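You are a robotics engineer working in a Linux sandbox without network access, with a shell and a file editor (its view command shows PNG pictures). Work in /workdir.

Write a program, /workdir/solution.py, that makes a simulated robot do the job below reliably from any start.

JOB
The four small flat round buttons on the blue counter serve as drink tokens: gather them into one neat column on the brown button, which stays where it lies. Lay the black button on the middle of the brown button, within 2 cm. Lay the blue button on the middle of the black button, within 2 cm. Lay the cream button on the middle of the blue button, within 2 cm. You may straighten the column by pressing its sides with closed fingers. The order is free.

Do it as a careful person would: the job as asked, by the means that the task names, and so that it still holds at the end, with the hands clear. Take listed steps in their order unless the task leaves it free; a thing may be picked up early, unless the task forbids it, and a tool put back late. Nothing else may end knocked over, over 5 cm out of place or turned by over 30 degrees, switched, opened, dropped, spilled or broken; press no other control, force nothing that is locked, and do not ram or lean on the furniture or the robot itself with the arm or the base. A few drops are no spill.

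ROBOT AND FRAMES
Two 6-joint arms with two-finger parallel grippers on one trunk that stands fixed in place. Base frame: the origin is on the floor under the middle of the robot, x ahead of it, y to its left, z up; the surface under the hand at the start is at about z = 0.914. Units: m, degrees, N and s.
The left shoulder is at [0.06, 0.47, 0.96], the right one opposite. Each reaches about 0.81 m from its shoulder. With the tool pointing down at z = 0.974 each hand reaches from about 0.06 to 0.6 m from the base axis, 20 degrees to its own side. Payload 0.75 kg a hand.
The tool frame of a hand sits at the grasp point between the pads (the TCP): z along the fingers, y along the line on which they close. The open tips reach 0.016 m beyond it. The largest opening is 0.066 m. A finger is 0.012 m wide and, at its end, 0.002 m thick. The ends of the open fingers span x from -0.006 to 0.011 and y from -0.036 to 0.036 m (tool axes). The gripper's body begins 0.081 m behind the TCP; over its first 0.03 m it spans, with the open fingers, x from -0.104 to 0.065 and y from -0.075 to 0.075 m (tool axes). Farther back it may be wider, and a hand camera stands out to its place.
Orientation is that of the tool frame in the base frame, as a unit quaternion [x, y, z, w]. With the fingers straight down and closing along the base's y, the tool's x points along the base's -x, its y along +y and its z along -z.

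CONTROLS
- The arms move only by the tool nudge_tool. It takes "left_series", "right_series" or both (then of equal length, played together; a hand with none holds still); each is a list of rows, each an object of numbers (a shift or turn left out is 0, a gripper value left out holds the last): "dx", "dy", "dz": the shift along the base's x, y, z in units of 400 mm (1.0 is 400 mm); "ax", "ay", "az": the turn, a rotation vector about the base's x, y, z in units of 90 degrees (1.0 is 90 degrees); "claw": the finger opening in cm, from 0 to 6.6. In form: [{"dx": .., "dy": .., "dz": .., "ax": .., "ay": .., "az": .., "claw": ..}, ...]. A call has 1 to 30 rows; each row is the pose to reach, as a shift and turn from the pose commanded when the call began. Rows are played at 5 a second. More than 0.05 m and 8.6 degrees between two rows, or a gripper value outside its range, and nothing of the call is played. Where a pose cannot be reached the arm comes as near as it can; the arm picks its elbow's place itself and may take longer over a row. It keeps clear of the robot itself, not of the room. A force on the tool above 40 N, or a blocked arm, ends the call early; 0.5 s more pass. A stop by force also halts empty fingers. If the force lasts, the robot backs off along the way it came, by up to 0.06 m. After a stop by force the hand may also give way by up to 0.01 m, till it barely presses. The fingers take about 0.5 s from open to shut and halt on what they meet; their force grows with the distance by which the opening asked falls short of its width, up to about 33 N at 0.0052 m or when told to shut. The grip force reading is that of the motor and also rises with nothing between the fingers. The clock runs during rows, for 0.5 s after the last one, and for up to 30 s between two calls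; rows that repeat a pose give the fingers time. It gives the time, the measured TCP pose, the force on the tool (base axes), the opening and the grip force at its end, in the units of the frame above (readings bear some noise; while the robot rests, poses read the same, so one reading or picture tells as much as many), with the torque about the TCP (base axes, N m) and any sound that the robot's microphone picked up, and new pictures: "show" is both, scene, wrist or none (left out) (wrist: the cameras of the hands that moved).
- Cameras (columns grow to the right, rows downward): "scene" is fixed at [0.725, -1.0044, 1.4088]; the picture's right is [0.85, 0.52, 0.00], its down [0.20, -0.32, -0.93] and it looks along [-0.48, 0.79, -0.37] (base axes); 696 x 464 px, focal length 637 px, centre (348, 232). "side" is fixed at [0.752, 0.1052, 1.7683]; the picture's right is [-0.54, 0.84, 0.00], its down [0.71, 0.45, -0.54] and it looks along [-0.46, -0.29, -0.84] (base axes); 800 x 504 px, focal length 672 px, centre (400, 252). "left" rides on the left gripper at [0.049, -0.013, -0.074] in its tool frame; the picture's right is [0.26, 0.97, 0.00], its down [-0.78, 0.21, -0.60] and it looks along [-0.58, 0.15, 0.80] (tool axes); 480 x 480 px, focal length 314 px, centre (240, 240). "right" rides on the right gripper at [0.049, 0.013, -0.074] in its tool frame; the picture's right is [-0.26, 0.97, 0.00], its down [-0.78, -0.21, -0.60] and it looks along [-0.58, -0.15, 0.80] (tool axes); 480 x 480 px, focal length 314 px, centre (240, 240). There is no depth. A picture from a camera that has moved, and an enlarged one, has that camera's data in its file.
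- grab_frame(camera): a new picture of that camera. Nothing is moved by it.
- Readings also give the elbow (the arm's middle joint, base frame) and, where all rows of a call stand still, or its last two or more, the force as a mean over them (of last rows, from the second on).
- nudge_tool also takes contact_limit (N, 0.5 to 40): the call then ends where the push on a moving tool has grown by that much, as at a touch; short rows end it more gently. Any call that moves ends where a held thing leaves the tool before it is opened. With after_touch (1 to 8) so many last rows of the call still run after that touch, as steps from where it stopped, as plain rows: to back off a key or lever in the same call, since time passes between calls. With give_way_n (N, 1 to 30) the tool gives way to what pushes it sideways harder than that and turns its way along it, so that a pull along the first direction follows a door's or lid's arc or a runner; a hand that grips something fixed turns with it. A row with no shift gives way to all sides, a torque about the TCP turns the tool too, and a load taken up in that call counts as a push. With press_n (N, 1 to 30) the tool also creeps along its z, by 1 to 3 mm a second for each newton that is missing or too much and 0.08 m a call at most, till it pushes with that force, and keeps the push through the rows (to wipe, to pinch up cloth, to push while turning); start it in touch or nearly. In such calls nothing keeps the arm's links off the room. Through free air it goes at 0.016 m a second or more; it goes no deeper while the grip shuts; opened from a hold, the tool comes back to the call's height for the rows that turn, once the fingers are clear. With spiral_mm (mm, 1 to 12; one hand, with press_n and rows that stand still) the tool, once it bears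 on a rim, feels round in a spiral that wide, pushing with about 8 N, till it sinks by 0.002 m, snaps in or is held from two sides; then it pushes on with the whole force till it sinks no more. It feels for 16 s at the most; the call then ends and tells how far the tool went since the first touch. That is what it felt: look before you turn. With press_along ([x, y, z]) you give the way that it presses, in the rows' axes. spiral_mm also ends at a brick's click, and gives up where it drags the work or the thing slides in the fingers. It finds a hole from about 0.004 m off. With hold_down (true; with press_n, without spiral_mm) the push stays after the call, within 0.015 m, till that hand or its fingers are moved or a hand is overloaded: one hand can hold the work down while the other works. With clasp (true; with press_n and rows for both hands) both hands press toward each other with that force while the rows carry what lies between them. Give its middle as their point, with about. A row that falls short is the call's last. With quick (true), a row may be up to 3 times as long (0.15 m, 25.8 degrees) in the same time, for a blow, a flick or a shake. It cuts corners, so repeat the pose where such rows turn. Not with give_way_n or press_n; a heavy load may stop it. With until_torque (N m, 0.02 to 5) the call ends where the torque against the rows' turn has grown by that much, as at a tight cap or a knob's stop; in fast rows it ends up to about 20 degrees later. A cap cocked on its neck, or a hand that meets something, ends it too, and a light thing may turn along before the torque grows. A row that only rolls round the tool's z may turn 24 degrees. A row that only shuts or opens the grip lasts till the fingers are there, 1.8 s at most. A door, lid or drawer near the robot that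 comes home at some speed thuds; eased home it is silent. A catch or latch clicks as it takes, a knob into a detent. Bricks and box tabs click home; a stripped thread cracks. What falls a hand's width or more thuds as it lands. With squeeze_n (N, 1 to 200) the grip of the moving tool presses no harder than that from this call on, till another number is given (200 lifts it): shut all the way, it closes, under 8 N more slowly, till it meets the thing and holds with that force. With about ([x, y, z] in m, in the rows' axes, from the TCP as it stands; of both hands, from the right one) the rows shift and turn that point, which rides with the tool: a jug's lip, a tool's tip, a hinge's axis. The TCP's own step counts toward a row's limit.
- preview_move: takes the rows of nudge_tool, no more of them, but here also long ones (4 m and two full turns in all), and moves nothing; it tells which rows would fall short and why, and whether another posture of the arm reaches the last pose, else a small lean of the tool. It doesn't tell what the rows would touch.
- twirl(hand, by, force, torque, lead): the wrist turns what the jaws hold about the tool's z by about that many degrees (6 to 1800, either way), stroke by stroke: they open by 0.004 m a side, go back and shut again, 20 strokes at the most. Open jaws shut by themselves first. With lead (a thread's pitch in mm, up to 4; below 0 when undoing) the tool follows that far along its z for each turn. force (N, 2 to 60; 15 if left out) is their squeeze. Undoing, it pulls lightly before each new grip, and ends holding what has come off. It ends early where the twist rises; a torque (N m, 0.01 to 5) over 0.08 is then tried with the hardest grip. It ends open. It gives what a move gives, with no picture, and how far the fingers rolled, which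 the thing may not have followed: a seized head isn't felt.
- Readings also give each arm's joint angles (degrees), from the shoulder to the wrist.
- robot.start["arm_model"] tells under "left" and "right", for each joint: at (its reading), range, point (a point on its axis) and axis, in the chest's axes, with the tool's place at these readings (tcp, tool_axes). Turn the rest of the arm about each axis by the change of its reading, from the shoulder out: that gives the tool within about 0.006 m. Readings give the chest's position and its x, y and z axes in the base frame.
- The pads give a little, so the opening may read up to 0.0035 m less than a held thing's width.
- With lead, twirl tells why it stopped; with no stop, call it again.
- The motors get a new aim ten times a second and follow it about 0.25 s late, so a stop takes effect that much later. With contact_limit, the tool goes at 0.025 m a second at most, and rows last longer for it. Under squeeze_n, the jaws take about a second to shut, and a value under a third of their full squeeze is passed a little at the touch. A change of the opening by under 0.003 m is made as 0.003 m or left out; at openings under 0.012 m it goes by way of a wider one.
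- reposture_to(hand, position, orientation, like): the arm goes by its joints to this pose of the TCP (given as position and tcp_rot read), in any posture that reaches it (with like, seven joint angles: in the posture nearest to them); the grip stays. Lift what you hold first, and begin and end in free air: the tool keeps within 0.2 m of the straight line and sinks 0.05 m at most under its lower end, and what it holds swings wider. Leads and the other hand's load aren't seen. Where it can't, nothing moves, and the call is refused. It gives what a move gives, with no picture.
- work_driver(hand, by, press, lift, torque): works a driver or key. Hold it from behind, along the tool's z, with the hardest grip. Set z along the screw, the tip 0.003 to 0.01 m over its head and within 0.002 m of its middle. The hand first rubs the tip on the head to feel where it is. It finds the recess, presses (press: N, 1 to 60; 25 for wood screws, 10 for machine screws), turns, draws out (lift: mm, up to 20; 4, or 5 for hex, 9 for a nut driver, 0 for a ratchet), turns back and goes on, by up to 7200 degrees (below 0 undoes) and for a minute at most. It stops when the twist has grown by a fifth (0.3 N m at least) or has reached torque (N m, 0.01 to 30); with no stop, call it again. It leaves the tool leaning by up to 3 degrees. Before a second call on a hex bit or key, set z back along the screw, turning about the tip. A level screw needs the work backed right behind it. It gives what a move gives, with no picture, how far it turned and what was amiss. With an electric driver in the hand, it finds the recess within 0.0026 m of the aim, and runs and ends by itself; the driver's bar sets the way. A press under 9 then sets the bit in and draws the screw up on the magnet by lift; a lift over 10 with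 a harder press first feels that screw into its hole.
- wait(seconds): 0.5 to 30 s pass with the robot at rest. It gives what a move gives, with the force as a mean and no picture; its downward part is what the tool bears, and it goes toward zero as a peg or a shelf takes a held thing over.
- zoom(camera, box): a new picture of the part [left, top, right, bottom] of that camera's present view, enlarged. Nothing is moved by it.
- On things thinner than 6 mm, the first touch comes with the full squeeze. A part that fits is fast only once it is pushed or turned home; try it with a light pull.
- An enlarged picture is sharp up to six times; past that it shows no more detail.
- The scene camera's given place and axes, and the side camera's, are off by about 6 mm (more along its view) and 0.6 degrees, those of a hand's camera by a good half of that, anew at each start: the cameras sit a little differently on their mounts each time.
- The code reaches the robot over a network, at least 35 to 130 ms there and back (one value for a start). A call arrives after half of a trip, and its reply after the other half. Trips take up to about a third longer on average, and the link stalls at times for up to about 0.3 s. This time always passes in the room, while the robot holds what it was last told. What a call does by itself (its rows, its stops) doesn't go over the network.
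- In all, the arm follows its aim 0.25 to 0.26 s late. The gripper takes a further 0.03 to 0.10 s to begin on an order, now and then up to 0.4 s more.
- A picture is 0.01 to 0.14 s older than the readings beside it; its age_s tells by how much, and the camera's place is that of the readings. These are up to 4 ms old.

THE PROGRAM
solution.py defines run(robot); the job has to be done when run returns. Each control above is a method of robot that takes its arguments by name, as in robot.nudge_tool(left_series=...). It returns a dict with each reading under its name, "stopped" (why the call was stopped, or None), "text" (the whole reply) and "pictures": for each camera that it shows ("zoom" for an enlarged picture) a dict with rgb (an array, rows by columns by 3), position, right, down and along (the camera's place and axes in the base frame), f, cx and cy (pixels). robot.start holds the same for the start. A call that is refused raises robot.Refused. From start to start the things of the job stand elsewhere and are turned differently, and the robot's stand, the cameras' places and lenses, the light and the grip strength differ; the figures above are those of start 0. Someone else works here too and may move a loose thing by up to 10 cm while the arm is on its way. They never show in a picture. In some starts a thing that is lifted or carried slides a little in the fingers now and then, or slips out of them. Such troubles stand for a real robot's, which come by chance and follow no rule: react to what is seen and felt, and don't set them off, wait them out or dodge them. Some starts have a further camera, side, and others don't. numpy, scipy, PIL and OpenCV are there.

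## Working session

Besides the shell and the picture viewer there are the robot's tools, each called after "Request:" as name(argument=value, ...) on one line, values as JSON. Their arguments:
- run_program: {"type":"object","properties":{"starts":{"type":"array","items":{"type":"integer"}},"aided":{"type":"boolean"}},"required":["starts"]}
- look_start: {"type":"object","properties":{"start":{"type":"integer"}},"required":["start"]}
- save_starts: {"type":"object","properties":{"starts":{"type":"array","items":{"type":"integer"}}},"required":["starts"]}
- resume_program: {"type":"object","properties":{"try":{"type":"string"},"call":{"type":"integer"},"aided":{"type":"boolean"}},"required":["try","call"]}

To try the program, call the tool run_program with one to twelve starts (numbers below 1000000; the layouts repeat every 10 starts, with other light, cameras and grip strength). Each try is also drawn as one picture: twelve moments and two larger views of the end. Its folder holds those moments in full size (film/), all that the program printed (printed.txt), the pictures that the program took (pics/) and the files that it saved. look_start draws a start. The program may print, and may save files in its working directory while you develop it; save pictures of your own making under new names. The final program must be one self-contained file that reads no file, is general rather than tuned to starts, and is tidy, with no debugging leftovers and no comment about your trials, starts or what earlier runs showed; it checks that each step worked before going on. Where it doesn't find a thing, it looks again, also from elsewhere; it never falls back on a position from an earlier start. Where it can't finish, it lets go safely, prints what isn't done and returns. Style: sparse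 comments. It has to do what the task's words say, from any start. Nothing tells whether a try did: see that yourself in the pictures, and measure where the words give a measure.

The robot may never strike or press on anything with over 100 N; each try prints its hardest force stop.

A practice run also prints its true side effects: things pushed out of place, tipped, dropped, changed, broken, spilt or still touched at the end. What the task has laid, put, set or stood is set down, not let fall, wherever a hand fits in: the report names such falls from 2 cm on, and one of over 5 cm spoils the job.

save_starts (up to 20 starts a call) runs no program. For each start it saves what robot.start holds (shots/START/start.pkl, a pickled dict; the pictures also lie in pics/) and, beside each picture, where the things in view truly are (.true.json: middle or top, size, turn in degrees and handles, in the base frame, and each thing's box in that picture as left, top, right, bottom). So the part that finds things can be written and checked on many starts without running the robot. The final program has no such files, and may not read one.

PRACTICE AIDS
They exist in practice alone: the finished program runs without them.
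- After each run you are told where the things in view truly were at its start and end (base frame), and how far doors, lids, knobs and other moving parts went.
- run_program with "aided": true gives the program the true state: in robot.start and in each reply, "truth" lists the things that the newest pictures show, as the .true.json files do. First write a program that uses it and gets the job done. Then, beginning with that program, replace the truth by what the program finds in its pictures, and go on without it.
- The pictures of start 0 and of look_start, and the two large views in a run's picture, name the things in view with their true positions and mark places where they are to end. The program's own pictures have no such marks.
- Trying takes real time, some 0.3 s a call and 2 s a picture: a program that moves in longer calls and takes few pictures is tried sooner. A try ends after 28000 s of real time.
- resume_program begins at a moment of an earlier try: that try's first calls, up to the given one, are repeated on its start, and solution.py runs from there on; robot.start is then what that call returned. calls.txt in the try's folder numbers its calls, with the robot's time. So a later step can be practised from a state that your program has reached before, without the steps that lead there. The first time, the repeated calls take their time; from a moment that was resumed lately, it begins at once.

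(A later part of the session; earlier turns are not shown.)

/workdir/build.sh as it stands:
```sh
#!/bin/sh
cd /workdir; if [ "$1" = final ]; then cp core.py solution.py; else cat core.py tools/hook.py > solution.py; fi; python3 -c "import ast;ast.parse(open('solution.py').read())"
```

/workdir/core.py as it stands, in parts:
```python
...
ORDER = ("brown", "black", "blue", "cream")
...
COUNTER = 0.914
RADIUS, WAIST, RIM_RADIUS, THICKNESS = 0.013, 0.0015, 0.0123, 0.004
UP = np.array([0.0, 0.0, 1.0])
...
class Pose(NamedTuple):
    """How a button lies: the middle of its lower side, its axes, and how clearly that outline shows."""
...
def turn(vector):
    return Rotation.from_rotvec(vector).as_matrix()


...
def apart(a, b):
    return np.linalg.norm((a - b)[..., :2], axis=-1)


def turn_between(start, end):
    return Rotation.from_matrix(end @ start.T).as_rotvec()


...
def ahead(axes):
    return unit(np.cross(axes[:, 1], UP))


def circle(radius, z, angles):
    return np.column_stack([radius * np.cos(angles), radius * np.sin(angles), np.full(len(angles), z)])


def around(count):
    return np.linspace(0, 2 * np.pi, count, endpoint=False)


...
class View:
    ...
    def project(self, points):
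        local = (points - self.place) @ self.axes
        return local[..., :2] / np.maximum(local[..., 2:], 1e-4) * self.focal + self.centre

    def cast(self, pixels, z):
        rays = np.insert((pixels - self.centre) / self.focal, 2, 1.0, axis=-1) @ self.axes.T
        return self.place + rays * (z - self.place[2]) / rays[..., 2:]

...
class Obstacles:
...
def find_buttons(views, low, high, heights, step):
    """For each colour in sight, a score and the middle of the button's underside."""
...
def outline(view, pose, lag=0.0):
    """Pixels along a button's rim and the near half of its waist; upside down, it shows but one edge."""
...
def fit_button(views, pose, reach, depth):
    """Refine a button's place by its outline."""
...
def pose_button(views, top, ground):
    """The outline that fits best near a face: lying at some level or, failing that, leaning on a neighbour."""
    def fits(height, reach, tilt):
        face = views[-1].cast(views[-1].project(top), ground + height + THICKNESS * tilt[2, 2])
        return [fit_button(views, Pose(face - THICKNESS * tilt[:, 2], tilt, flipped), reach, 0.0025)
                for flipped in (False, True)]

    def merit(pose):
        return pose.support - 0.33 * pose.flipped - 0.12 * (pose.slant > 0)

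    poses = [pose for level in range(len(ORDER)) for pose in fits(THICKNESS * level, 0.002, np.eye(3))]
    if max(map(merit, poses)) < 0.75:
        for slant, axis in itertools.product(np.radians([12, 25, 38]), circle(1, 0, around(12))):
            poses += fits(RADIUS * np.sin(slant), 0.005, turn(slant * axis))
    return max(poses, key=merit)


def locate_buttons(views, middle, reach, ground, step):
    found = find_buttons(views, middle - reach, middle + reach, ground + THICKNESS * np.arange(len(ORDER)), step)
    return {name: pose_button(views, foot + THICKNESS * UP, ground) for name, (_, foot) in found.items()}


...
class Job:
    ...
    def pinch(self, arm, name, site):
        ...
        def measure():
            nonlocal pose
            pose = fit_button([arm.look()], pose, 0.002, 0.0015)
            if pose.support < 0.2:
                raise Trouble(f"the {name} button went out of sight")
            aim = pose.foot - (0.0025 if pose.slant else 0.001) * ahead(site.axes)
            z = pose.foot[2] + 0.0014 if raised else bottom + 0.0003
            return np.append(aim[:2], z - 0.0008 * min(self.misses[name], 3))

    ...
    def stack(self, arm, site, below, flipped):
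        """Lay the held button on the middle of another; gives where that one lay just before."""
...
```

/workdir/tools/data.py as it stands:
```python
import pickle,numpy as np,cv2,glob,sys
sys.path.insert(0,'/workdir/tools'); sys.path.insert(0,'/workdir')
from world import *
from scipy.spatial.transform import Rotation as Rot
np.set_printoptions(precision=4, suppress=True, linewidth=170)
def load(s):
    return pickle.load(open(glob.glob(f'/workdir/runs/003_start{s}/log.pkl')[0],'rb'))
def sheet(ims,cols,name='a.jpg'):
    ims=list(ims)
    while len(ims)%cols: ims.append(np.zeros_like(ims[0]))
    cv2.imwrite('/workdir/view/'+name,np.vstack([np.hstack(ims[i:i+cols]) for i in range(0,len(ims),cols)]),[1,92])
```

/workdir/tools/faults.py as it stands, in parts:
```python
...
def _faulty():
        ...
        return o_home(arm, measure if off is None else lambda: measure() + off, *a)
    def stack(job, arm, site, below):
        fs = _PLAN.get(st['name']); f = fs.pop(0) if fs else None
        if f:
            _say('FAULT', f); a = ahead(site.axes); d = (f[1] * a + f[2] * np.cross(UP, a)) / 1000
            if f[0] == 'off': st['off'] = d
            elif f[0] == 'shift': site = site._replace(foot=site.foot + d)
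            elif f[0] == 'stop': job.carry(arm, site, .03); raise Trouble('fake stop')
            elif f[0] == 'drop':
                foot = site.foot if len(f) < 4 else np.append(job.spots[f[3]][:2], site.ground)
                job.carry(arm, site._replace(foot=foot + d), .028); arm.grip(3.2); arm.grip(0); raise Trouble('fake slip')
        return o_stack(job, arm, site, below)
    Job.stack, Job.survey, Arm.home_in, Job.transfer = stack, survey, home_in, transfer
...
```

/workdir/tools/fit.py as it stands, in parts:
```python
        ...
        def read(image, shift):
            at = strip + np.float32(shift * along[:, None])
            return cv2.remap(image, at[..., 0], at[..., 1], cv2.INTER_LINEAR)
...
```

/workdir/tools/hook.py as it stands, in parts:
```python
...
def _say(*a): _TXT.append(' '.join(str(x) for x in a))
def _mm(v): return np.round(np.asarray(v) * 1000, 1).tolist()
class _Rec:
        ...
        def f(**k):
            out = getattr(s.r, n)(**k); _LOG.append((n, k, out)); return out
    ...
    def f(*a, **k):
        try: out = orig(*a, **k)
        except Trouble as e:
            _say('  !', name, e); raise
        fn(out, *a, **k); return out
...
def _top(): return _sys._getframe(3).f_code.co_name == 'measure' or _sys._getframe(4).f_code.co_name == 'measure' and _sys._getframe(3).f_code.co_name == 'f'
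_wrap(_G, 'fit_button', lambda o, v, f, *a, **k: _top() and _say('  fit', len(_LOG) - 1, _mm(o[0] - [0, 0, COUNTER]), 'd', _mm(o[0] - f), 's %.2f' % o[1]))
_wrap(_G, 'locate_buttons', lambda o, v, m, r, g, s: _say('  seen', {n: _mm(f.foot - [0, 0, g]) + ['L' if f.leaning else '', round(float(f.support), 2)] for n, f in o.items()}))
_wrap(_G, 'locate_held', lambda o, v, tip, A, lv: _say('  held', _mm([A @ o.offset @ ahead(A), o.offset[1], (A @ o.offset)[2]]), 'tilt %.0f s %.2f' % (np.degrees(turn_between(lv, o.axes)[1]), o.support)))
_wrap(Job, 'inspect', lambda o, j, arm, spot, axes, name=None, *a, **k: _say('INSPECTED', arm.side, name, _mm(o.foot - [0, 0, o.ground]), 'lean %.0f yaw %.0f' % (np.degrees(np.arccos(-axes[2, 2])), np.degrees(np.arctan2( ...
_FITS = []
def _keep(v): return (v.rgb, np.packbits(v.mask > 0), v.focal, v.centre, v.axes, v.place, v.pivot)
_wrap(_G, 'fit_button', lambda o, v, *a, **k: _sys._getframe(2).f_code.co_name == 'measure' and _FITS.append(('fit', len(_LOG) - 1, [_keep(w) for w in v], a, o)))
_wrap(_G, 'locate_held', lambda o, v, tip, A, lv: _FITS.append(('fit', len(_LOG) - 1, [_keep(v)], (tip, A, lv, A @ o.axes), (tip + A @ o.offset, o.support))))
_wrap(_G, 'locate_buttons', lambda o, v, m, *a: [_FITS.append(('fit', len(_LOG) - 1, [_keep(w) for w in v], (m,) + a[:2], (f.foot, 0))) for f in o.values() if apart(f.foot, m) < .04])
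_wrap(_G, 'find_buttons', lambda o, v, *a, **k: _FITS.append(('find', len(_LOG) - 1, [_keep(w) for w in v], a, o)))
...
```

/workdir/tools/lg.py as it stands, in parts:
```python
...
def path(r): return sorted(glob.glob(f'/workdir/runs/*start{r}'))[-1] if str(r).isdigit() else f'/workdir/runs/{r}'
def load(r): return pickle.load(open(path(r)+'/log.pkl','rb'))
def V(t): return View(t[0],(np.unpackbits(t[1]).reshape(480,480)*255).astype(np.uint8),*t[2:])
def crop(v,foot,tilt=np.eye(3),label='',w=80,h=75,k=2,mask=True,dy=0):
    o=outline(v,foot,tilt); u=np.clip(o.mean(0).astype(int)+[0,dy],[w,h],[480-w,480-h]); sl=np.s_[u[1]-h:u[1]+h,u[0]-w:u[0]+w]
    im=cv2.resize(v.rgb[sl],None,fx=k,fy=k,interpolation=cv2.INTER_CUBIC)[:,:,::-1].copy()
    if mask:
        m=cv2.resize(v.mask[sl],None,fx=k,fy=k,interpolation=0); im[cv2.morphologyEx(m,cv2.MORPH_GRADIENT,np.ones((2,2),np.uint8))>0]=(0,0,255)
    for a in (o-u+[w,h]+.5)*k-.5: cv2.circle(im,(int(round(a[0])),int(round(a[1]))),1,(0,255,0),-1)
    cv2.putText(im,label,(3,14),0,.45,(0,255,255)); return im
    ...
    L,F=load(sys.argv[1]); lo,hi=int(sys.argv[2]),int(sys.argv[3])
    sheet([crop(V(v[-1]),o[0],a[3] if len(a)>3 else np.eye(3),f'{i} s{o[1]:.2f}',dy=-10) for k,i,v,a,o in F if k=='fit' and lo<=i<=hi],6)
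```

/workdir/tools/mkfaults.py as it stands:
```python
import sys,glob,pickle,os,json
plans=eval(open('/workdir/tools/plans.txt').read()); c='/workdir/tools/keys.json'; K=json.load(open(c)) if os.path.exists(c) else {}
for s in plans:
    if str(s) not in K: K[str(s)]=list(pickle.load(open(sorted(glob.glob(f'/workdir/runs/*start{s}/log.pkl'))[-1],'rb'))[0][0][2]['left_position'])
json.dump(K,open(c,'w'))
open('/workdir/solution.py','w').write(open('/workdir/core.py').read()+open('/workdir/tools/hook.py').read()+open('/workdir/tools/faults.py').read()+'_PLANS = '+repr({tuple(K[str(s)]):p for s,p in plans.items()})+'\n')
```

```bash
cd /workdir; time OMP_NUM_THREADS=1 timeout 560 python3 tools/pb.py /tmp/p2.pkl 009_start44 009_start45 009_start46 010_start40 010_start41 011_start40 011_start41 011_start48; echo rc $?; ls -la runs/01*/log.pkl
```

```text
rc 124
-rw-r--r-- 1 agent agent 152953345 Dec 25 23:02 runs/010_start40/log.pkl
-rw-r--r-- 1 agent agent 156052630 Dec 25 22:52 runs/010_start41/log.pkl
-rw-r--r-- 1 agent agent  94006250 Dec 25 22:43 runs/010_start43/log.pkl
-rw-r--r-- 1 agent agent 154379310 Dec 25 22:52 runs/010_start48/log.pkl
-rw-r--r-- 1 agent agent 106694252 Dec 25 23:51 runs/011_start40/log.pkl
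-rw-r--r-- 1 agent agent 112099920 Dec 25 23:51 runs/011_start41/log.pkl
-rw-r--r-- 1 agent agent 321796189 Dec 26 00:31 runs/011_start48/log.pkl
real	9m20.024s
user	9m15.332s
sys	0m4.407s
```

```bash
cd /workdir; cat > tools/pb2.py <<'EOF'
import pickle,sys,numpy as np
R=[r for f in sys.argv[1:] for r in pickle.load(open(f,'rb'))]
print(len(R), 'time', np.round(np.percentile([r[4] for r in R],[10,50,90]),1))
def best(P,fl,le): return max([p for p in P if p[1]==fl and (p[2]>0)==le],default=(-9,0,0,0))
T=np.array([[best(r[3],fl,le)[0] for le in(0,1) for fl in(0,1)] for r in R])
print('upright support pct',np.percentile(T[:,0],[0,5,25,50,100]).round(2))
print('flip-up',np.percentile(T[:,1]-T[:,0],[0,5,25,50,75,95,100]).round(2))
for r,t in zip(R,T):
    if t[1]-t[0]>.25 or (t[2]>-9 and max(t[2]-.12,t[3]-.45)>t[0]-.1) or t[0]<.75: print(r[0],r[1],r[2],t.round(2),[round(best(r[3],fl,le)[3],1) for le in(0,1) for fl in(0,1)],round(best(r[3],0,1)[2]))
EOF
python3 tools/pb2.py /tmp/p1.pkl
```

```text
96 time [0.5 0.5 5.4]
upright support pct [0.54 0.67 0.86 0.97 1.62]
flip-up [-0.55 -0.31 -0.09 -0.    0.14  0.32  0.51]
007_start37 49 black [ 1.17  1.43 -9.   -9.  ] [np.float64(0.4), np.float64(0.8), 0, 0] 0
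007_start37 86 blue [0.72 0.9  0.45 0.61] [np.float64(-2.0), np.float64(-1.4), np.float64(-2.4), np.float64(-6.1)] 12
008_start41 43 brown [0.66 0.89 0.52 0.68] [np.float64(-0.4), np.float64(0.1), np.float64(-1.6), np.float64(-4.3)] 12
008_start41 50 black [0.86 1.14 0.65 0.82] [np.float64(-0.3), np.float64(0.6), np.float64(-2.3), np.float64(-5.7)] 12
008_start41 72 black [0.67 1.04 0.6  0.87] [np.float64(3.6), np.float64(4.3), np.float64(3.1), np.float64(-0.6)] 12
008_start41 151 cream [ 1.3   1.76 -9.   -9.  ] [np.float64(12.2), np.float64(12.9), 0, 0] 0
008_start43 43 brown [0.66 0.8  0.52 0.66] [np.float64(-0.1), np.float64(0.3), np.float64(-1.3), np.float64(-5.0)] 12
008_start43 50 black [0.75 1.05 0.57 0.72] [np.float64(-0.6), np.float64(0.5), np.float64(-0.7), np.float64(-3.7)] 12
008_start43 72 black [0.62 0.78 0.57 0.78] [np.float64(2.8), np.float64(3.9), np.float64(3.6), np.float64(4.3)] 12
008_start43 83 black [0.67 0.89 0.54 0.91] [np.float64(4.0), np.float64(4.3), np.float64(4.6), np.float64(1.7)] 12
008_start43 124 blue [0.54 0.8  0.48 0.65] [np.float64(8.5), np.float64(8.5), np.float64(7.9), np.float64(4.2)] 12
008_start43 159 cream [0.8  1.14 0.75 1.  ] [np.float64(15.2), np.float64(16.0), np.float64(14.3), np.float64(12.5)] 12
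008_start44 90 blue [0.83 1.14 0.57 0.78] [np.float64(-0.0), np.float64(1.2), np.float64(-1.4), np.float64(-1.6)] 12
008_start44 156 black [ 1.06  1.35 -9.   -9.  ] [np.float64(4.6), np.float64(5.5), 0, 0] 0
008_start45 50 black [ 0.94  1.45 -9.   -9.  ] [np.float64(-0.9), np.float64(0.1), 0, 0] 0
008_start45 75 black [0.87 1.19 0.68 0.85] [np.float64(2.9), np.float64(3.5), np.float64(1.3), np.float64(-1.4)] 12
008_start45 91 blue [0.73 0.67 0.34 0.57] [np.float64(-1.1), np.float64(-0.0), np.float64(-1.4), np.float64(-2.1)] 12
008_start46 43 brown [0.72 0.73 0.41 0.59] [np.float64(-0.3), np.float64(0.7), np.float64(-1.7), np.float64(-3.4)] 12
008_start46 80 black [0.73 0.84 0.51 0.77] [np.float64(3.1), np.float64(4.1), np.float64(3.0), np.float64(0.5)] 12
008_start46 90 black [0.72 0.71 0.51 0.73] [np.float64(3.4), np.float64(4.6), np.float64(1.9), np.float64(3.0)] 12
008_start46 97 blue [0.72 0.88 0.49 0.63] [np.float64(-0.7), np.float64(0.0), np.float64(-1.8), np.float64(-4.0)] 12
008_start46 121 blue [0.71 0.66 0.45 0.63] [np.float64(8.3), np.float64(9.4), np.float64(6.9), np.float64(6.0)] 12
008_start46 154 blue [0.7  0.68 0.47 0.64] [np.float64(8.1), np.float64(8.9), np.float64(6.7), np.float64(5.1)] 12
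```

```bash
cd /workdir; python3 - <<'EOF'
s=open('core.py').read()
a='''            z = pose.foot[2] + 0.0014 if raised else bottom + 0.0003
'''
b='''            z = pose.foot[2] + 0.0014 if raised else np.clip(pose.foot[2], bottom - 0.0015, bottom) + 0.0003
'''
assert a in s; open('core.py','w').write(s.replace(a,b))
h=open('tools/hook.py').read()
def rep(a,b):
    global h
    assert a in h,a; h=h.replace(a,b)
rep("_mm(o[0] - [0, 0, COUNTER]), 'd', _mm(o[0] - f), 's %.2f' % o[1])","_mm(o.foot - [0, 0, COUNTER]), 'd', _mm(o.foot - f.foot), 's %.2f' % o.support)")
rep("['L' if f.leaning else '', round","['L' * bool(f.slant) + 'F' * f.flipped, round")
rep("lambda o, v, tip, A, lv: _say('  held', _mm([A @ o.offset @ ahead(A), o.offset[1], (A @ o.offset)[2]]), 'tilt %.0f s %.2f' % (np.degrees(turn_between(lv, o.axes)[1])","lambda o, v, tip, A, lv, fl: _say('  held', _mm([A @ o.foot @ ahead(A), o.foot[1], (A @ o.foot)[2]]), 'tilt %.0f s %.2f' % (np.degrees(turn_between(lv, o.tilt)[1])")
rep("name, _mm(o.foot - [0, 0, o.ground]), 'lean","name, _mm(o.pose.foot - [0, 0, o.ground]), 'lean")
rep("[_keep(w) for w in v], a, o)))\n_wrap(_G, 'locate_held'","[_keep(w) for w in v], (), tuple(o))))\n_wrap(_G, 'locate_held'")
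rep("lambda o, v, tip, A, lv: _FITS.append(('fit', len(_LOG) - 1, [_keep(v)], (tip, A, lv, A @ o.axes), (tip + A @ o.offset, o.support)))","lambda o, v, tip, A, lv, fl: _FITS.append(('fit', len(_LOG) - 1, [_keep(v)], (tip, A, lv), (tip + A @ o.foot, A @ o.tilt, fl, o.support)))")
rep("(m,) + a[:2], (f.foot, 0)))","(m,) + a[:2], tuple(f)))")
open('tools/hook.py','w').write(h)
h=open('tools/faults.py').read()
rep("def stack(job, arm, site, below):","def at(site, foot): return site._replace(pose=site.pose._replace(foot=foot))\n    def stack(job, arm, site, below, flipped):")
rep("site = site._replace(foot=site.foot + d)","site = at(site, site.pose.foot + d)")
rep("foot = site.foot if","foot = site.pose.foot if")
rep("site._replace(foot=foot + d)","at(site, foot + d)")
rep("o_stack(job, arm, site, below)","o_stack(job, arm, site, below, flipped)")
open('tools/faults.py','w').write(h)
h=open('tools/lg.py').read()
rep("def crop(v,foot,tilt=np.eye(3),label=''","def crop(v,pose,label=''")
rep("outline(v,foot,tilt)","outline(v,Pose(*pose))")
rep("crop(V(v[-1]),o[0],a[3] if len(a)>3 else np.eye(3),f'{i} s{o[1]:.2f}',dy=-10)","crop(V(v[-1]),o,f'{i} s{o[3]:.2f} '+'F'*o[2],dy=-10)")
open('tools/lg.py','w').write(h)
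EOF
df -h /workdir | tail -1; du -sh runs; python3 tools/mkfaults.py; python3 -c "import ast;ast.parse(open('solution.py').read())"; python3 -m pyflakes core.py 2>&1 | head
```

```text
/dev/vda        252G  6.2G   75G   8% /
4.2G	runs
python3.13: No module named pyflakes
```

Request:
run_program(starts=[40,41,48])

```text
start 40: the program ran to its end; ended at 1369 s after 495 calls; force stops 0; side effects: none; picture: runs/012_start40/film.png
truly, at the start (base frame, m): coat button middle [0.445, -0.058, 0.916], turned 11.0 degrees; coat button middle [0.339, -0.034, 0.916], turned -119.0 degrees; coat button middle [0.426, 0.152, 0.916], turned -105.0 degrees; coat button middle [0.476, 0.028, 0.916], turned -112.0 degrees; cup of popcorn kernels middle [0.4, -0.79, 0.949], turned 90.0 degrees; snack bowl middle [0.39, -0.6, 0.94], turned 90.0 degrees; big popcorn bowl middle [0.462, -0.98, 0.974], turned 90.0 degrees; slow cooker heat dial middle [0.503, 0.33, 0.966], turned to 210.0 degrees (shut 210.0, open 0.0); tea towel middle [0.391, 0.38, 0.917], its own corners [[0.485, 0.518, 0.915], [0.48, 0.519, 0.917], [0.48, 0.509, 0.918], [0.483, 0.508, 0.919]], 27% lying open; small measuring beaker middle [0.4, -0.38, 0.952], turned 90.0 degrees; egg middle [0.67, -0.651, 0.948], turned -161.0 degrees; egg middle [0.703, -0.657, 0.981], turned -42.0 degrees; egg middle [0.702, -0.68, 0.949], turned 89.0 degrees; cereal bowl middle [0.7, -0.65, 0.948], turned 90.0 degrees; egg middle [0.701, -0.618, 0.954], turned -33.0 degrees; egg cooker start button middle [0.533, -0.388, 0.936], slid to -0.0 (shut 0.0, open 0.002)
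truly, at the end (base frame, m): coat button middle [0.339, -0.032, 0.92], turned 7.0 degrees; coat button middle [0.341, -0.034, 0.916], turned -120.0 degrees; coat button middle [0.337, -0.03, 0.924], turned -128.0 degrees; coat button middle [0.336, -0.03, 0.928], turned -40.0 degrees; small measuring beaker middle [0.4, -0.38, 0.952], turned 90.0 degrees; tea towel middle [0.391, 0.38, 0.917], its own corners [[0.485, 0.518, 0.915], [0.48, 0.519, 0.917], [0.48, 0.509, 0.918], [0.483, 0.508, 0.919]], 27% lying open; snack bowl middle [0.39, -0.6, 0.94], turned 90.0 degrees; egg middle [0.4, -0.24, 0.939], turned 90.0 degrees; slow cooker heat dial middle [0.503, 0.33, 0.966], turned to 210.0 degrees (shut 210.0, open 0.0); egg dish middle [0.4, -0.24, 0.925], turned 90.0 degrees; egg cooker start button middle [0.533, -0.388, 0.936], slid to -0.0 (shut 0.0, open 0.002); egg cooker lid middle [0.618, -0.4, 1.045], turned to -0.0 degrees (shut 0.0, open 100.0); slow cooker lid middle [0.633, 0.33, 1.119], turned -90.0 degrees; egg cooker middle [0.626, -0.4, 0.956], turned -90.0 degrees; slow cooker middle [0.633, 0.33, 1.004], turned -90.0 degrees; cup of popcorn kernels middle [0.4, -0.79, 0.949], turned 90.0 degrees
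truly, parts that move: slow cooker heat dial turns from 210 (shut) to 0 (open) degrees: 210 at the start, 210 to 210 on the way, 210 at the end; egg cooker start button slides from 0 (shut) to 2 (open) mm: -0 at the start, -0 to -0 on the way, -0 at the end; egg cooker lid turns from 0 (shut) to 100 (open) degrees: -0 at the start, -0 to -0 on the way, -0 at the end; soda maker sealing collar slides from 0 (shut) to 8 (open) mm: 0 at the start, 0 to 0 on the way, 0 at the end; soda maker gas button slides from 0 (shut) to 11 (open) mm: -0 at the start, -0 to -0 on the way, -0 at the end; canning drawer slides from 0 (shut) to 400 (open) mm: 0 at the start, 0 to 0 on the way, 0 at the end; linen top drawer slides from 0 (shut) to 400 (open) mm: -0 at the start, -0 to -0 on the way, -0 at the end
Looking again: the black button does not lie on the middle of the brown one.
Looking again: the black button is in the way.
Looking again: the fingers missed the black button.
Looking again: the cream button is in the way.
Looking again: the brown button is not where it was.
Looking again: the black button is in the way.
Looking again: the fingers missed the black button.
Looking again: the black button is in the way.
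Looking again: the blue button does not lie on the middle of the black one.
Looking again: the blue button is in the way.
Looking again: fake slip.
Looking again: the cream button is not where it was.
Done: the black, blue and cream buttons stand on the brown one.
calls 496 cpu 670

start 41: the program ran to its end; ended at 806 s after 346 calls; force stops 0; side effects: none; picture: runs/012_start41/film.png
truly, at the start (base frame, m): coat button middle [0.422, -0.067, 0.916], turned 115.0 degrees; coat button middle [0.328, 0.046, 0.916], turned -85.0 degrees; coat button middle [0.406, 0.182, 0.916], turned 112.0 degrees; coat button middle [0.482, 0.074, 0.916], turned -122.0 degrees; egg middle [0.4, -0.24, 0.939], turned 90.0 degrees; egg dish middle [0.4, -0.24, 0.925], turned 90.0 degrees; slow cooker heat dial middle [0.503, 0.33, 0.966], turned to 210.0 degrees (shut 210.0, open 0.0); tea towel middle [0.391, 0.38, 0.917], its own corners [[0.486, 0.518, 0.915], [0.48, 0.519, 0.917], [0.48, 0.509, 0.918], [0.483, 0.507, 0.919]], 27% lying open; small measuring beaker middle [0.4, -0.38, 0.952], turned 90.0 degrees; soda flask middle [0.625, -0.1, 1.063], turned 90.0 degrees; soda maker sealing collar middle [0.613, -0.1, 1.208], slid to 0.0 (shut 0.0, open 0.008); slow cooker lid middle [0.633, 0.33, 1.119], turned -90.0 degrees; slow cooker middle [0.633, 0.33, 1.004], turned -90.0 degrees; canning drawer middle [0.513, -0.172, 0.76], slid to 0.0 (shut 0.0, open 0.4); linen top drawer middle [0.513, 0.311, 0.76], slid to -0.0 (shut 0.0, open 0.4); egg cooker start button middle [0.533, -0.388, 0.936], slid to -0.0 (shut 0.0, open 0.002)
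truly, at the end (base frame, m): coat button middle [0.327, 0.046, 0.92], turned 132.0 degrees; coat button middle [0.328, 0.046, 0.916], turned -85.0 degrees; coat button middle [0.327, 0.046, 0.924], turned 9.0 degrees; coat button middle [0.327, 0.046, 0.928], turned -123.0 degrees; small measuring beaker middle [0.4, -0.38, 0.952], turned 90.0 degrees; tea towel middle [0.391, 0.38, 0.917], its own corners [[0.486, 0.518, 0.915], [0.48, 0.519, 0.917], [0.48, 0.509, 0.918], [0.483, 0.507, 0.919]], 27% lying open; snack bowl middle [0.39, -0.6, 0.94], turned 90.0 degrees; egg middle [0.4, -0.24, 0.939], turned 90.0 degrees; slow cooker heat dial middle [0.503, 0.33, 0.966], turned to 210.0 degrees (shut 210.0, open 0.0); egg dish middle [0.4, -0.24, 0.925], turned 90.0 degrees; egg cooker start button middle [0.533, -0.388, 0.936], slid to -0.0 (shut 0.0, open 0.002); egg cooker lid middle [0.618, -0.4, 1.045], turned to -0.0 degrees (shut 0.0, open 100.0); slow cooker lid middle [0.633, 0.33, 1.119], turned -90.0 degrees; egg cooker middle [0.626, -0.4, 0.956], turned -90.0 degrees; slow cooker middle [0.633, 0.33, 1.004], turned -90.0 degrees
truly, parts that move: slow cooker heat dial turns from 210 (shut) to 0 (open) degrees: 210 at the start, 210 to 210 on the way, 210 at the end; soda maker sealing collar slides from 0 (shut) to 8 (open) mm: 0 at the start, 0 to 0 on the way, 0 at the end; canning drawer slides from 0 (shut) to 400 (open) mm: 0 at the start, 0 to 0 on the way, 0 at the end; linen top drawer slides from 0 (shut) to 400 (open) mm: -0 at the start, -0 to -0 on the way, -0 at the end; egg cooker start button slides from 0 (shut) to 2 (open) mm: -0 at the start, -0 to -0 on the way, -0 at the end; egg cooker lid turns from 0 (shut) to 100 (open) degrees: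 -0 at the start, -0 to -0 on the way, -0 at the end
Looking again: fake slip.
Looking again: the blue button does not lie on the middle of the black one.
Looking again: the blue button has to be laid flat first.
Looking again: the cream button does not lie on the middle of the blue one.
Looking again: the cream button is in the way.
Done: the black, blue and cream buttons stand on the brown one.
calls 347 cpu 335

start 48: the program ran to its end; ended at 626 s after 310 calls; force stops 0; side effects: none; picture: runs/012_start48/film.png
truly, at the start (base frame, m): coat button middle [0.427, 0.002, 0.916], turned 14.0 degrees; coat button middle [0.38, 0.178, 0.916], turned 52.0 degrees; coat button middle [0.479, 0.197, 0.916], turned 118.0 degrees; coat button middle [0.516, 0.103, 0.916], turned 36.0 degrees; cup of popcorn kernels middle [0.4, -0.69, 0.949], turned 90.0 degrees; snack bowl middle [0.39, -0.5, 0.94], turned 90.0 degrees; big popcorn bowl middle [0.462, -0.88, 0.974], turned 90.0 degrees; slow cooker heat dial middle [0.503, 0.43, 0.966], turned to 210.0 degrees (shut 210.0, open 0.0); tea towel middle [0.391, 0.48, 0.917], its own corners [[0.486, 0.618, 0.915], [0.48, 0.619, 0.917], [0.48, 0.609, 0.918], [0.483, 0.607, 0.919]], 27% lying open; egg middle [0.669, -0.551, 0.948], turned -161.0 degrees; popcorn popper switch middle [0.594, -0.872, 0.944], slid to 0.0 (shut 0.0, open 0.016); tub drawer middle [0.513, -0.555, 0.76], slid to 0.0 (shut 0.0, open 0.4); egg middle [0.703, -0.557, 0.981], turned -42.0 degrees; egg middle [0.702, -0.58, 0.949], turned 89.0 degrees; cereal bowl middle [0.7, -0.55, 0.948], turned 90.0 degrees; slow cooker lid middle [0.633, 0.43, 1.119], turned -90.0 degrees
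truly, at the end (base frame, m): coat button middle [0.38, 0.181, 0.92], turned 59.0 degrees; coat button middle [0.38, 0.178, 0.916], turned 52.0 degrees; coat button middle [0.379, 0.18, 0.924], turned 34.0 degrees; coat button middle [0.378, 0.181, 0.928], turned 7.0 degrees; snack bowl middle [0.39, -0.5, 0.94], turned 90.0 degrees; tea towel middle [0.391, 0.48, 0.917], its own corners [[0.486, 0.618, 0.915], [0.48, 0.619, 0.917], [0.48, 0.609, 0.918], [0.483, 0.607, 0.919]], 27% lying open; small measuring beaker middle [0.4, -0.28, 0.952], turned 90.0 degrees; slow cooker heat dial middle [0.503, 0.43, 0.966], turned to 210.0 degrees (shut 210.0, open 0.0); cup of popcorn kernels middle [0.4, -0.69, 0.949], turned 90.0 degrees; egg cooker start button middle [0.533, -0.288, 0.936], slid to -0.0 (shut 0.0, open 0.002); slow cooker lid middle [0.633, 0.43, 1.119], turned -90.0 degrees; egg middle [0.4, -0.14, 0.939], turned 90.0 degrees; egg cooker lid middle [0.618, -0.3, 1.045], turned to -0.0 degrees (shut 0.0, open 100.0); egg dish middle [0.4, -0.14, 0.925], turned 90.0 degrees; slow cooker middle [0.633, 0.43, 1.004], turned -90.0 degrees; egg cooker middle [0.626, -0.3, 0.956], turned -90.0 degrees
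truly, parts that move: slow cooker heat dial turns from 210 (shut) to 0 (open) degrees: 210 at the start, 210 to 210 on the way, 210 at the end; popcorn popper switch slides from 0 (shut) to 16 (open) mm: 0 at the start, 0 to 0 on the way, 0 at the end; tub drawer slides from 0 (shut) to 400 (open) mm: 0 at the start, 0 to 0 on the way, 0 at the end; popcorn popper hood turns from 0 (shut) to 100 (open) degrees: -0 at the start, -0 to -0 on the way, -0 at the end; egg cooker start button slides from 0 (shut) to 2 (open) mm: -0 at the start, -0 to -0 on the way, -0 at the end; egg cooker lid turns from 0 (shut) to 100 (open) degrees: -0 at the start, -0 to -0 on the way, -0 at the end; soda maker sealing collar slides from 0 (shut) to 8 (open) mm: 0 at the start, 0 to 0 on the way, 0 at the end; soda maker gas button slides from 0 (shut) to 11 (open) mm: -0 at the start, -0 to -0 on the way, -0 at the end
Looking again: fake slip.
Looking again: fake slip.
Looking again: the cream button does not lie on the middle of the blue one.
Looking again: the cream button has to be laid flat first.
Done: the black, blue and cream buttons stand on the brown one.
calls 311 cpu 213
```

```bash
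cd /workdir; grep -E "TRANSFER|FAULT|seen|  !|grip 0|INSP" runs/012_start40/trace.txt | cut -c1-190 | head -75
```

```text
TRANSFER black to brown [338.4,-35.9]
  seen {'brown': [340.4,-39.4,0.0,'',1.2],'black': [446.3,-66.1,-0.3,'',1.33]}
  seen {'brown': [340.8,-39.5,0.4,'',1.17]}
INSPECTED right brown [340.8,-39.5,0.4] lean 20 yaw 57
  seen {'black': [444.9,-63.9,1.1,'F',1.77]}
  seen {'black': [446.6,-63.1,0.2,'',1.36]}
INSPECTED right black [446.6,-63.1,0.2] lean 20 yaw 47
58 grip 0 0.0252 [447.2,-63.0,2.2] F [6.0,5.4,3.3]
FAULT ('off',0,17)
  seen {'black': [325.3,-29.6,1.8,'LF',1.48],'brown': [340.3,-39.0,0.2,'',0.67]}
  seen {'black': [325.9,-30.4,1.2,'LF',1.32],'brown': [341.0,-39.7,-0.3,'',0.71]}
INSPECTED right black [325.9,-30.4,1.2] lean 20 yaw 57
TRANSFER black to brown [340.3,-39.0]
  seen {'black': [325.9,-22.5,4.1,'',0.95]}
  ! inspect the black button is in the way
TRANSFER black to None [380.6,56.2]
  seen {'black': [323.1,-19.0,4.5,'L',0.53],'brown': [338.4,-32.2,-2.4,'',0.46]}
INSPECTED left None [380.6,56.2,0.0] lean 20 yaw -52
  seen {'black': [324.2,-22.1,6.5,'',0.87],'brown': [341.0,-32.3,0.0,'',0.56]}
  seen {'black': [324.7,-22.0,5.5,'',0.88]}
INSPECTED left black [324.7,-22.0,5.5] lean 20 yaw -47
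103 grip 0 0.0 [322.4,-20.5,7.8] F [-5.2,8.7,-3.5]
TRANSFER black to brown [341.0,-32.3]
  seen {'black': [325.0,-22.5,7.1,'',0.76],'brown': [478.7,27.3,1.1,'',0.4],'cream': [481.5,27.7,-0.8,'',0.41]}
  ! inspect the cream button is in the way
TRANSFER cream to None [390.0,-48.1]
  seen {}
INSPECTED left None [390.0,-48.1,0.0] lean 35 yaw -58
  seen {'cream': [477.1,29.0,0.7,'',0.73]}
  seen {'cream': [477.1,28.8,0.1,'',0.88]}
INSPECTED left cream [477.1,28.8,0.1] lean 35 yaw -46
129 grip 0 0.0237 [477.1,29.2,0.9] F [-5.9,4.5,0.2]
TRANSFER black to brown [478.7,27.3]
  seen {}
  ! inspect the brown button is not where it was
TRANSFER black to brown [338.8,-36.9]
  seen {'black': [325.7,-22.5,3.6,'',0.99]}
  ! inspect the black button is in the way
TRANSFER black to None [380.6,56.2]
  seen {'black': [324.8,-20.0,3.2,'L',0.57],'brown': [340.2,-32.9,-3.6,'',0.45]}
INSPECTED left None [380.6,56.2,0.0] lean 20 yaw -52
  seen {'black': [322.4,-20.3,9.0,'',0.88],'brown': [341.6,-32.1,-1.0,'',0.56]}
  seen {'black': [324.4,-22.2,5.7,'',0.85],'brown': [341.2,-32.0,-0.1,'',0.57]}
INSPECTED left black [324.4,-22.2,5.7] lean 20 yaw -47
199 grip 0 0.0 [323.1,-20.2,6.4] F [-2.9,5.7,-3.0]
TRANSFER black to brown [341.6,-32.1]
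  seen {'black': [329.4,-19.8,2.6,'',0.92],'brown': [344.0,-31.5,-1.7,'',0.62]}
  ! inspect the black button is in the way
TRANSFER black to None [380.6,56.2]
  seen {'black': [327.8,-17.5,1.9,'L',0.56],'brown': [341.4,-31.2,-2.6,'',0.44]}
INSPECTED left None [380.6,56.2,0.0] lean 20 yaw -52
  seen {'black': [326.0,-17.3,8.3,'',0.9],'brown': [343.4,-31.8,-1.0,'',0.62],'cream': [390.9,-46.6,0.1,'',0.51]}
  seen {'black': [328.1,-19.4,4.9,'',0.82],'brown': [343.3,-32.3,-0.7,'',0.61]}
INSPECTED left black [328.1,-19.4,4.9] lean 20 yaw -46
226 grip 0 0.0237 [326.5,-18.3,3.6] F [-2.3,7.3,-0.1]
TRANSFER black to brown [343.4,-31.8]
  seen {'brown': [342.5,-32.6,-0.2,'',1.05],'cream': [389.3,-47.0,1.9,'',0.54]}
  seen {'brown': [342.8,-32.4,0.4,'',1.05]}
INSPECTED left brown [342.8,-32.4,0.4] lean 20 yaw -61
  seen {'brown': [342.5,-32.8,-2.3,'',0.72],'black': [382.9,53.5,-1.9,'',1.15]}
  seen {'black': [382.4,53.5,-1.1,'',1.12]}
INSPECTED left black [382.4,53.5,-1.1] lean 20 yaw -52
257 grip 0 0.0237 [379.8,52.4,-0.4] F [2.2,-4.6,3.4]
  seen {'black': [341.9,-31.0,3.6,'',1.07],'cream': [390.1,-46.4,1.7,'',0.66]}
  seen {'black': [341.5,-31.0,3.9,'',1.01],'cream': [390.0,-46.9,0.9,'',0.58]}
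INSPECTED left black [341.5,-31.0,3.9] lean 20 yaw -61
TRANSFER blue to black [341.9,-31.0]
  seen {'black': [341.5,-30.7,4.5,'',1.06],'cream': [390.0,-46.9,1.6,'',0.69]}
  seen {'black': [341.5,-30.7,4.4,'',1.0],'cream': [390.7,-47.3,0.7,'',0.54]}
INSPECTED left black [341.5,-30.7,4.4] lean 20 yaw -61
  seen {'blue': [427.4,153.2,-1.8,'',1.01]}
  seen {'blue': [427.5,153.2,-0.9,'',0.99]}
INSPECTED left blue [427.5,153.2,-0.9] lean 20 yaw -41
292 grip 0 0.0237 [426.8,154.1,-0.2] F [0.6,0.3,0.9]
FAULT ('off',16,0)
```

```bash
cd /workdir; grep -E "TRANSFER|FAULT|seen|  !|grip 0" runs/012_start40/trace.txt | cut -c1-170 | tail -34; python3 tools/tab.py 12 | cut -c1-200; python3 - <<'EOF'
import sys; sys.path.insert(0,'/workdir/tools')
from lg import *
L,F=load('012_start40'); T=[]
for k,i,v,a,o in F:
    if k=='find' and len(a[2])==4 and a[3]<.0009 and 'black' in o and 60<i<226:
        vs=[V(w) for w in v]; g=a[2][0]; top=o['black'][1]+THICKNESS*UP
        def fits(height, reach, tilt):
            face = vs[-1].cast(vs[-1].project(top), g + height + THICKNESS * tilt[2, 2])
            return [fit_button(vs, Pose(face - THICKNESS * tilt[:, 2], tilt, fl), reach, 0.0025) for fl in (False, True)]
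        P=[p for l in range(4) for p in fits(THICKNESS*l,.002,np.eye(3))]
        for slant, axis in itertools.product(np.radians([12, 25, 38]), circle(1, 0, around(12))): P+=fits(RADIUS*np.sin(slant),.005,turn(slant*axis))
        for le in (0,1):
            for fl in (0,1):
                p=max((p for p in P if p.flipped==fl and (p.slant>0)==le),key=lambda p:p.support)
                T.append(crop(vs[-1],p,f'{i} s{p.support:.2f} z{1000*(p.foot[2]-g):.1f} sl{p.slant:.0f} '+'F'*fl,w=60,h=55,k=2))
sheet(T,4)
EOF
```

```text
TRANSFER blue to None [380.6,56.2]
  seen {'black': [340.1,-27.2,5.3,'L',0.5],'cream': [388.9,-45.5,1.9,'',0.37]}
  seen {'black': [341.8,-30.6,5.6,'',0.54],'blue': [351.4,-47.6,6.8,'L',0.79],'cream': [390.2,-48.1,2.2,'',0.51]}
  seen {'black': [341.9,-31.5,4.7,'',0.76],'blue': [351.2,-48.1,6.3,'L',0.78],'cream': [390.7,-48.9,1.1,'',0.64]}
333 grip 0 0.0237 [347.7,-45.1,1.4] F [-1.7,0.5,0.2]
TRANSFER blue to black [341.8,-30.6]
  seen {'black': [341.6,-30.4,3.1,'',1.06],'blue': [386.6,50.6,-1.2,'',0.31],'cream': [389.9,-47.0,1.3,'',0.61]}
  seen {'black': [341.3,-30.3,4.0,'',1.05]}
  seen {'black': [339.5,-27.0,5.3,'',0.55],'blue': [384.1,51.4,-0.3,'',1.06]}
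  seen {'blue': [384.2,51.5,0.1,'',1.04]}
361 grip 0 0.0237 [382.8,51.3,0.4] F [4.2,-7.2,2.6]
  seen {'blue': [340.5,-28.5,6.6,'',0.97],'cream': [390.5,-46.7,0.4,'',0.64]}
  seen {'blue': [339.7,-28.7,7.4,'',0.98]}
TRANSFER cream to blue [340.5,-28.5]
  seen {'blue': [339.3,-36.3,8.1,'',1.02],'cream': [389.8,-56.4,-0.3,'',0.89]}
  seen {'blue': [339.8,-36.2,7.8,'',1.06]}
  seen {'blue': [340.8,-34.5,9.2,'',0.44],'cream': [390.9,-54.2,1.6,'',1.26]}
  seen {'cream': [391.1,-54.2,1.3,'',1.21]}
406 grip 0 0.0255 [392.3,-54.8,1.6] F [6.3,6.6,4.8]
FAULT ('drop',-12,8)
410 grip 0 0.0 [326.9,-41.1,33.6] F [2.3,3.0,0.5]
TRANSFER cream to blue [340.8,-34.5]
  seen {'blue': [338.2,-37.5,9.0,'',1.12]}
  seen {'blue': [338.8,-37.8,7.8,'',1.12]}
  seen {'blue': [338.9,-38.2,8.1,'',1.15]}
  ! inspect the cream button is not where it was
TRANSFER cream to blue [339.1,-34.4]
  seen {'blue': [336.8,-36.5,9.1,'',0.95]}
  seen {'cream': [297.7,-42.9,0.1,'F',0.8],'blue': [337.5,-36.4,8.8,'',0.96]}
  seen {'cream': [296.9,-45.7,2.4,'F',1.91],'blue': [337.4,-38.8,10.1,'',0.95]}
  seen {'cream': [297.3,-45.4,1.3,'F',1.77],'blue': [338.3,-37.8,8.6,'',0.78]}
478 grip 0 0.0252 [297.0,-46.1,1.8] F [-2.9,-5.7,0.3]
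  seen {'cream': [335.4,-36.4,14.9,'F',2.0]}
  seen {'cream': [336.2,-36.7,14.1,'F',1.92]}
012_start40 ['! inspect the black button is in the way', '! inspect the cream button is in the way', '! inspect the brown button is not where it was', '! inspect the black button is in the way', '! in
   r black lean 20 pinch n4 z2.2 w0.0252 | lay n5 gap 3.1 top 30 [1.6,0.2,-1.9]t0/1.21 shift ahead -0.7 side 17.2 z 0.8
   MISS 103 grip 0 0.0 [322.4,-20.5,7.8] F [-5.2,8.7,-3.5]
   l None  lean 20 pinch n3 z0.9 w0.0237 | lay n4 gap -1.2 top 24  shift ahead -88.0 side 56.8 z 0.0
   MISS 199 grip 0 0.0 [323.1,-20.2,6.4] F [-2.9,5.7,-3.0]
   l brown lean 20 pinch n4 z3.6 w0.0237 | lay n7 gap 0.2 top 23  shift ahead 59.2 side -76.0 z 0.4
   l black lean 20 pinch n5 z-0.4 w0.0237 | lay n5 gap 3.1 top 26 [1.2,-0.3,-1.7]t0/0.80 shift ahead -1.4 side -0.3 z 3.5
   l blue  lean 20 pinch n3 z-0.2 w0.0237 | lay n4 gap 1.9 top 33 [1.7,-0.3,-1.3]t0/0.78 shift ahead 18.7 side 0.7 z 1.1
   l black lean 20 pinch n3 z1.4 w0.0237 | lay n6 gap 0.0 top 24  shift ahead 56.6 side -76.3 z 4.0
   l blue  lean 20 pinch n3 z0.4 w0.0237 | lay n8 gap 3.0 top 33 [1.8,-0.2,-1.3]t0/0.81 shift ahead -2.2 side -0.6 z 3.4
   MISS 410 grip 0 0.0 [326.9,-41.1,33.6] F [2.3,3.0,0.5]
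   r cream lean 15 pinch n4 z1.8 w0.0252 | lay n4 gap 5.7 top 37 [1.1,0.3,-1.3]t0/0.96 shift ahead -0.4 side 0.7 z 5.3
   Fmax 27
012_start41 ['! inspect the cream button is in the way']
   r brown lean 20 pinch n2 z6.2 w0.0236 | lay n8 gap 0.0 top 26  shift ahead 0.1 side -0.0 z 0.1
   r black lean 20 pinch n4 z1.2 w0.0235 | lay n8 gap 4.4 top 29 [0.8,-0.0,-2.0]t0/0.76 [0.6,0.1,-1.5]t0/0.61 shift ahead -1.2 side 0.8 z 4.4
   l blue  lean 20 pinch n3 z1.2 w0.0236 | lay n5 gap 3.6 top 34 [1.9,-0.3,-1.8]t0/1.03 shift ahead -1.5 side -19.8 z 0.5
   l black lean 20 pinch n4 z0.4 w0.0238 | lay n4 gap -2.3 top 27  shift ahead -75.7 side -2.9 z 2.7
   l blue  lean 20 pinch n3 z1.3 w0.0236 | lay n6 gap 2.0 top 35 [2.0,0.3,-1.8]t0/1.23 shift ahead -2.0 side 0.0 z 5.0
   l cream lean 20 pinch n4 z1.3 w0.025 | lay n6 gap 3.4 top 41 [0.4,0.2,-1.0]t0/0.72 shift ahead -21.2 side 2.8 z -1.7
   l blue  lean 20 pinch n4 z1.3 w0.0236 | lay n4 gap -1.2 top 32  shift ahead -76.2 side -2.6 z 6.9
   l cream lean 20 pinch n3 z1.1 w0.0238 | lay n6 gap 3.9 top 40 [1.4,0.3,-1.0]t0/0.72 shift ahead -1.8 side -0.9 z 6.3
   Fmax 21
012_start48 []
   MISS 65 grip 0 0.0 [375.2,193.5,33.5] F [3.8,-3.3,2.5]
   l black lean 25 pinch n3 z0.4 w0.0236 | lay n11 gap 5.2 top 33 [3.9,-0.1,-3.1]t-4/1.30 shift ahead -4.2 side 0.9 z 3.2
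   MISS 137 grip 0 0.0 [394.7,190.5,34.7] F [2.3,-2.8,0.6]
   l blue  lean 15 pinch n3 z0.3 w0.0245 | lay n6 gap 2.8 top 36 [1.3,0.0,-1.7]t0/1.01 shift ahead -1.5 side -0.8 z 4.0
   l cream lean 25 pinch n4 z1.2 w0.0238 | lay n9 gap 2.7 top 44 [2.3,-0.9,-0.5]t0/0.78 shift ahead 25.5 side -0.0 z -7.3
   l blue  lean 20 pinch n3 z0.9 w0.0254 | lay n5 gap -2.9 top 31  shift ahead -107.2 side -44.0 z 8.1
   l cream lean 20 pinch n3 z0.7 w0.0252 | lay n9 gap 1.9 top 44 [-0.4,0.0,-0.2]t0/0.70 shift ahead -0.9 side -0.2 z 4.4
   Fmax 22
```

View /workdir/view/a.jpg

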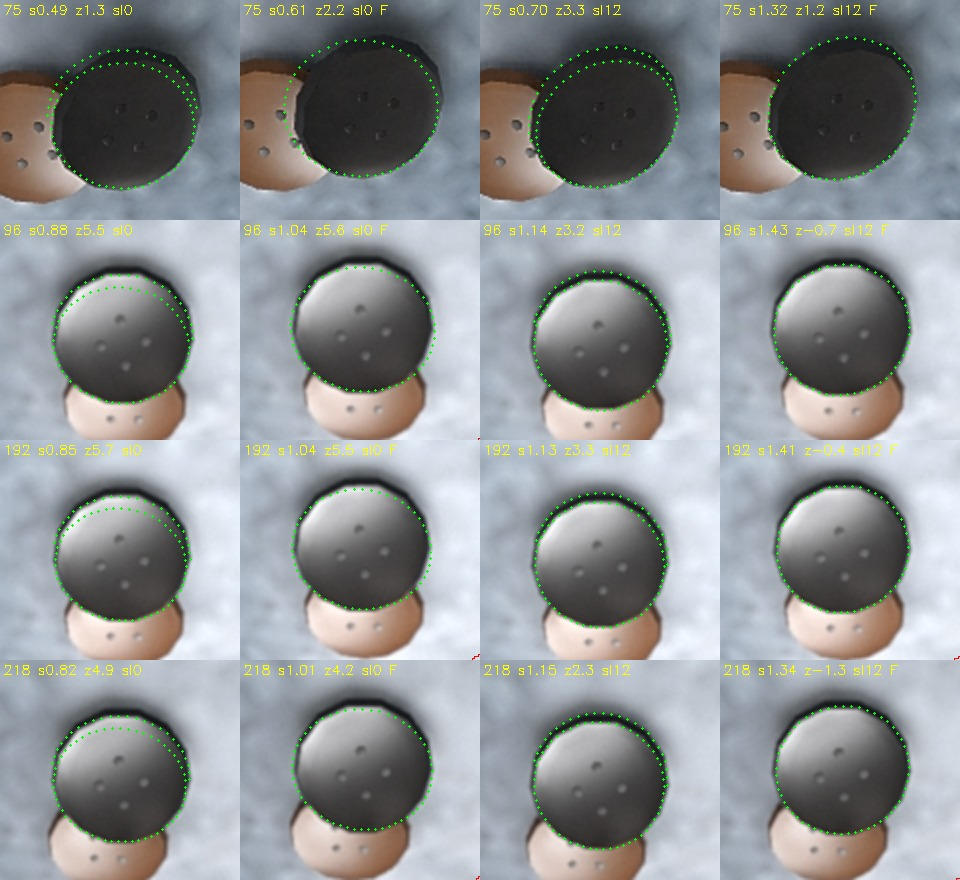

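```bash
cd /workdir; python3 - <<'EOF'
s=open('core.py').read()
def rep(a,b,n=1):
    global s
    assert s.count(a)==n,(a,s.count(a)); s=s.replace(a,b)
rep('''    if max(map(merit, poses)) < 0.75:
''','''    best = max(poses, key=merit)
    if merit(best) < (1.0 if best.foot[2] > ground + THICKNESS / 2 else 0.75):
''')
rep('''    found = find_buttons(views, middle - reach, middle + reach, ground + THICKNESS * np.arange(len(ORDER)), step)
    return {name: pose_button(views, foot + THICKNESS * UP, ground) for name, (_, foot) in found.items()}
''','''    """The poses of the buttons around a place; those far from its middle have to show clearly."""
    found = find_buttons(views, middle - reach, middle + reach, ground + THICKNESS * np.arange(len(ORDER)), step)
    poses = {name: pose_button(views, foot + THICKNESS * UP, ground) for name, (_, foot) in found.items()}
    return {name: pose for name, pose in poses.items() if pose.support > 0.5 or apart(pose.foot, middle) < 0.035}
''')
open('core.py','w').write(s)
EOF
awk 'length>120{print FILENAME": "FNR}' core.py; ./build.sh; grep -c "" solution.py
```

```text
907
```

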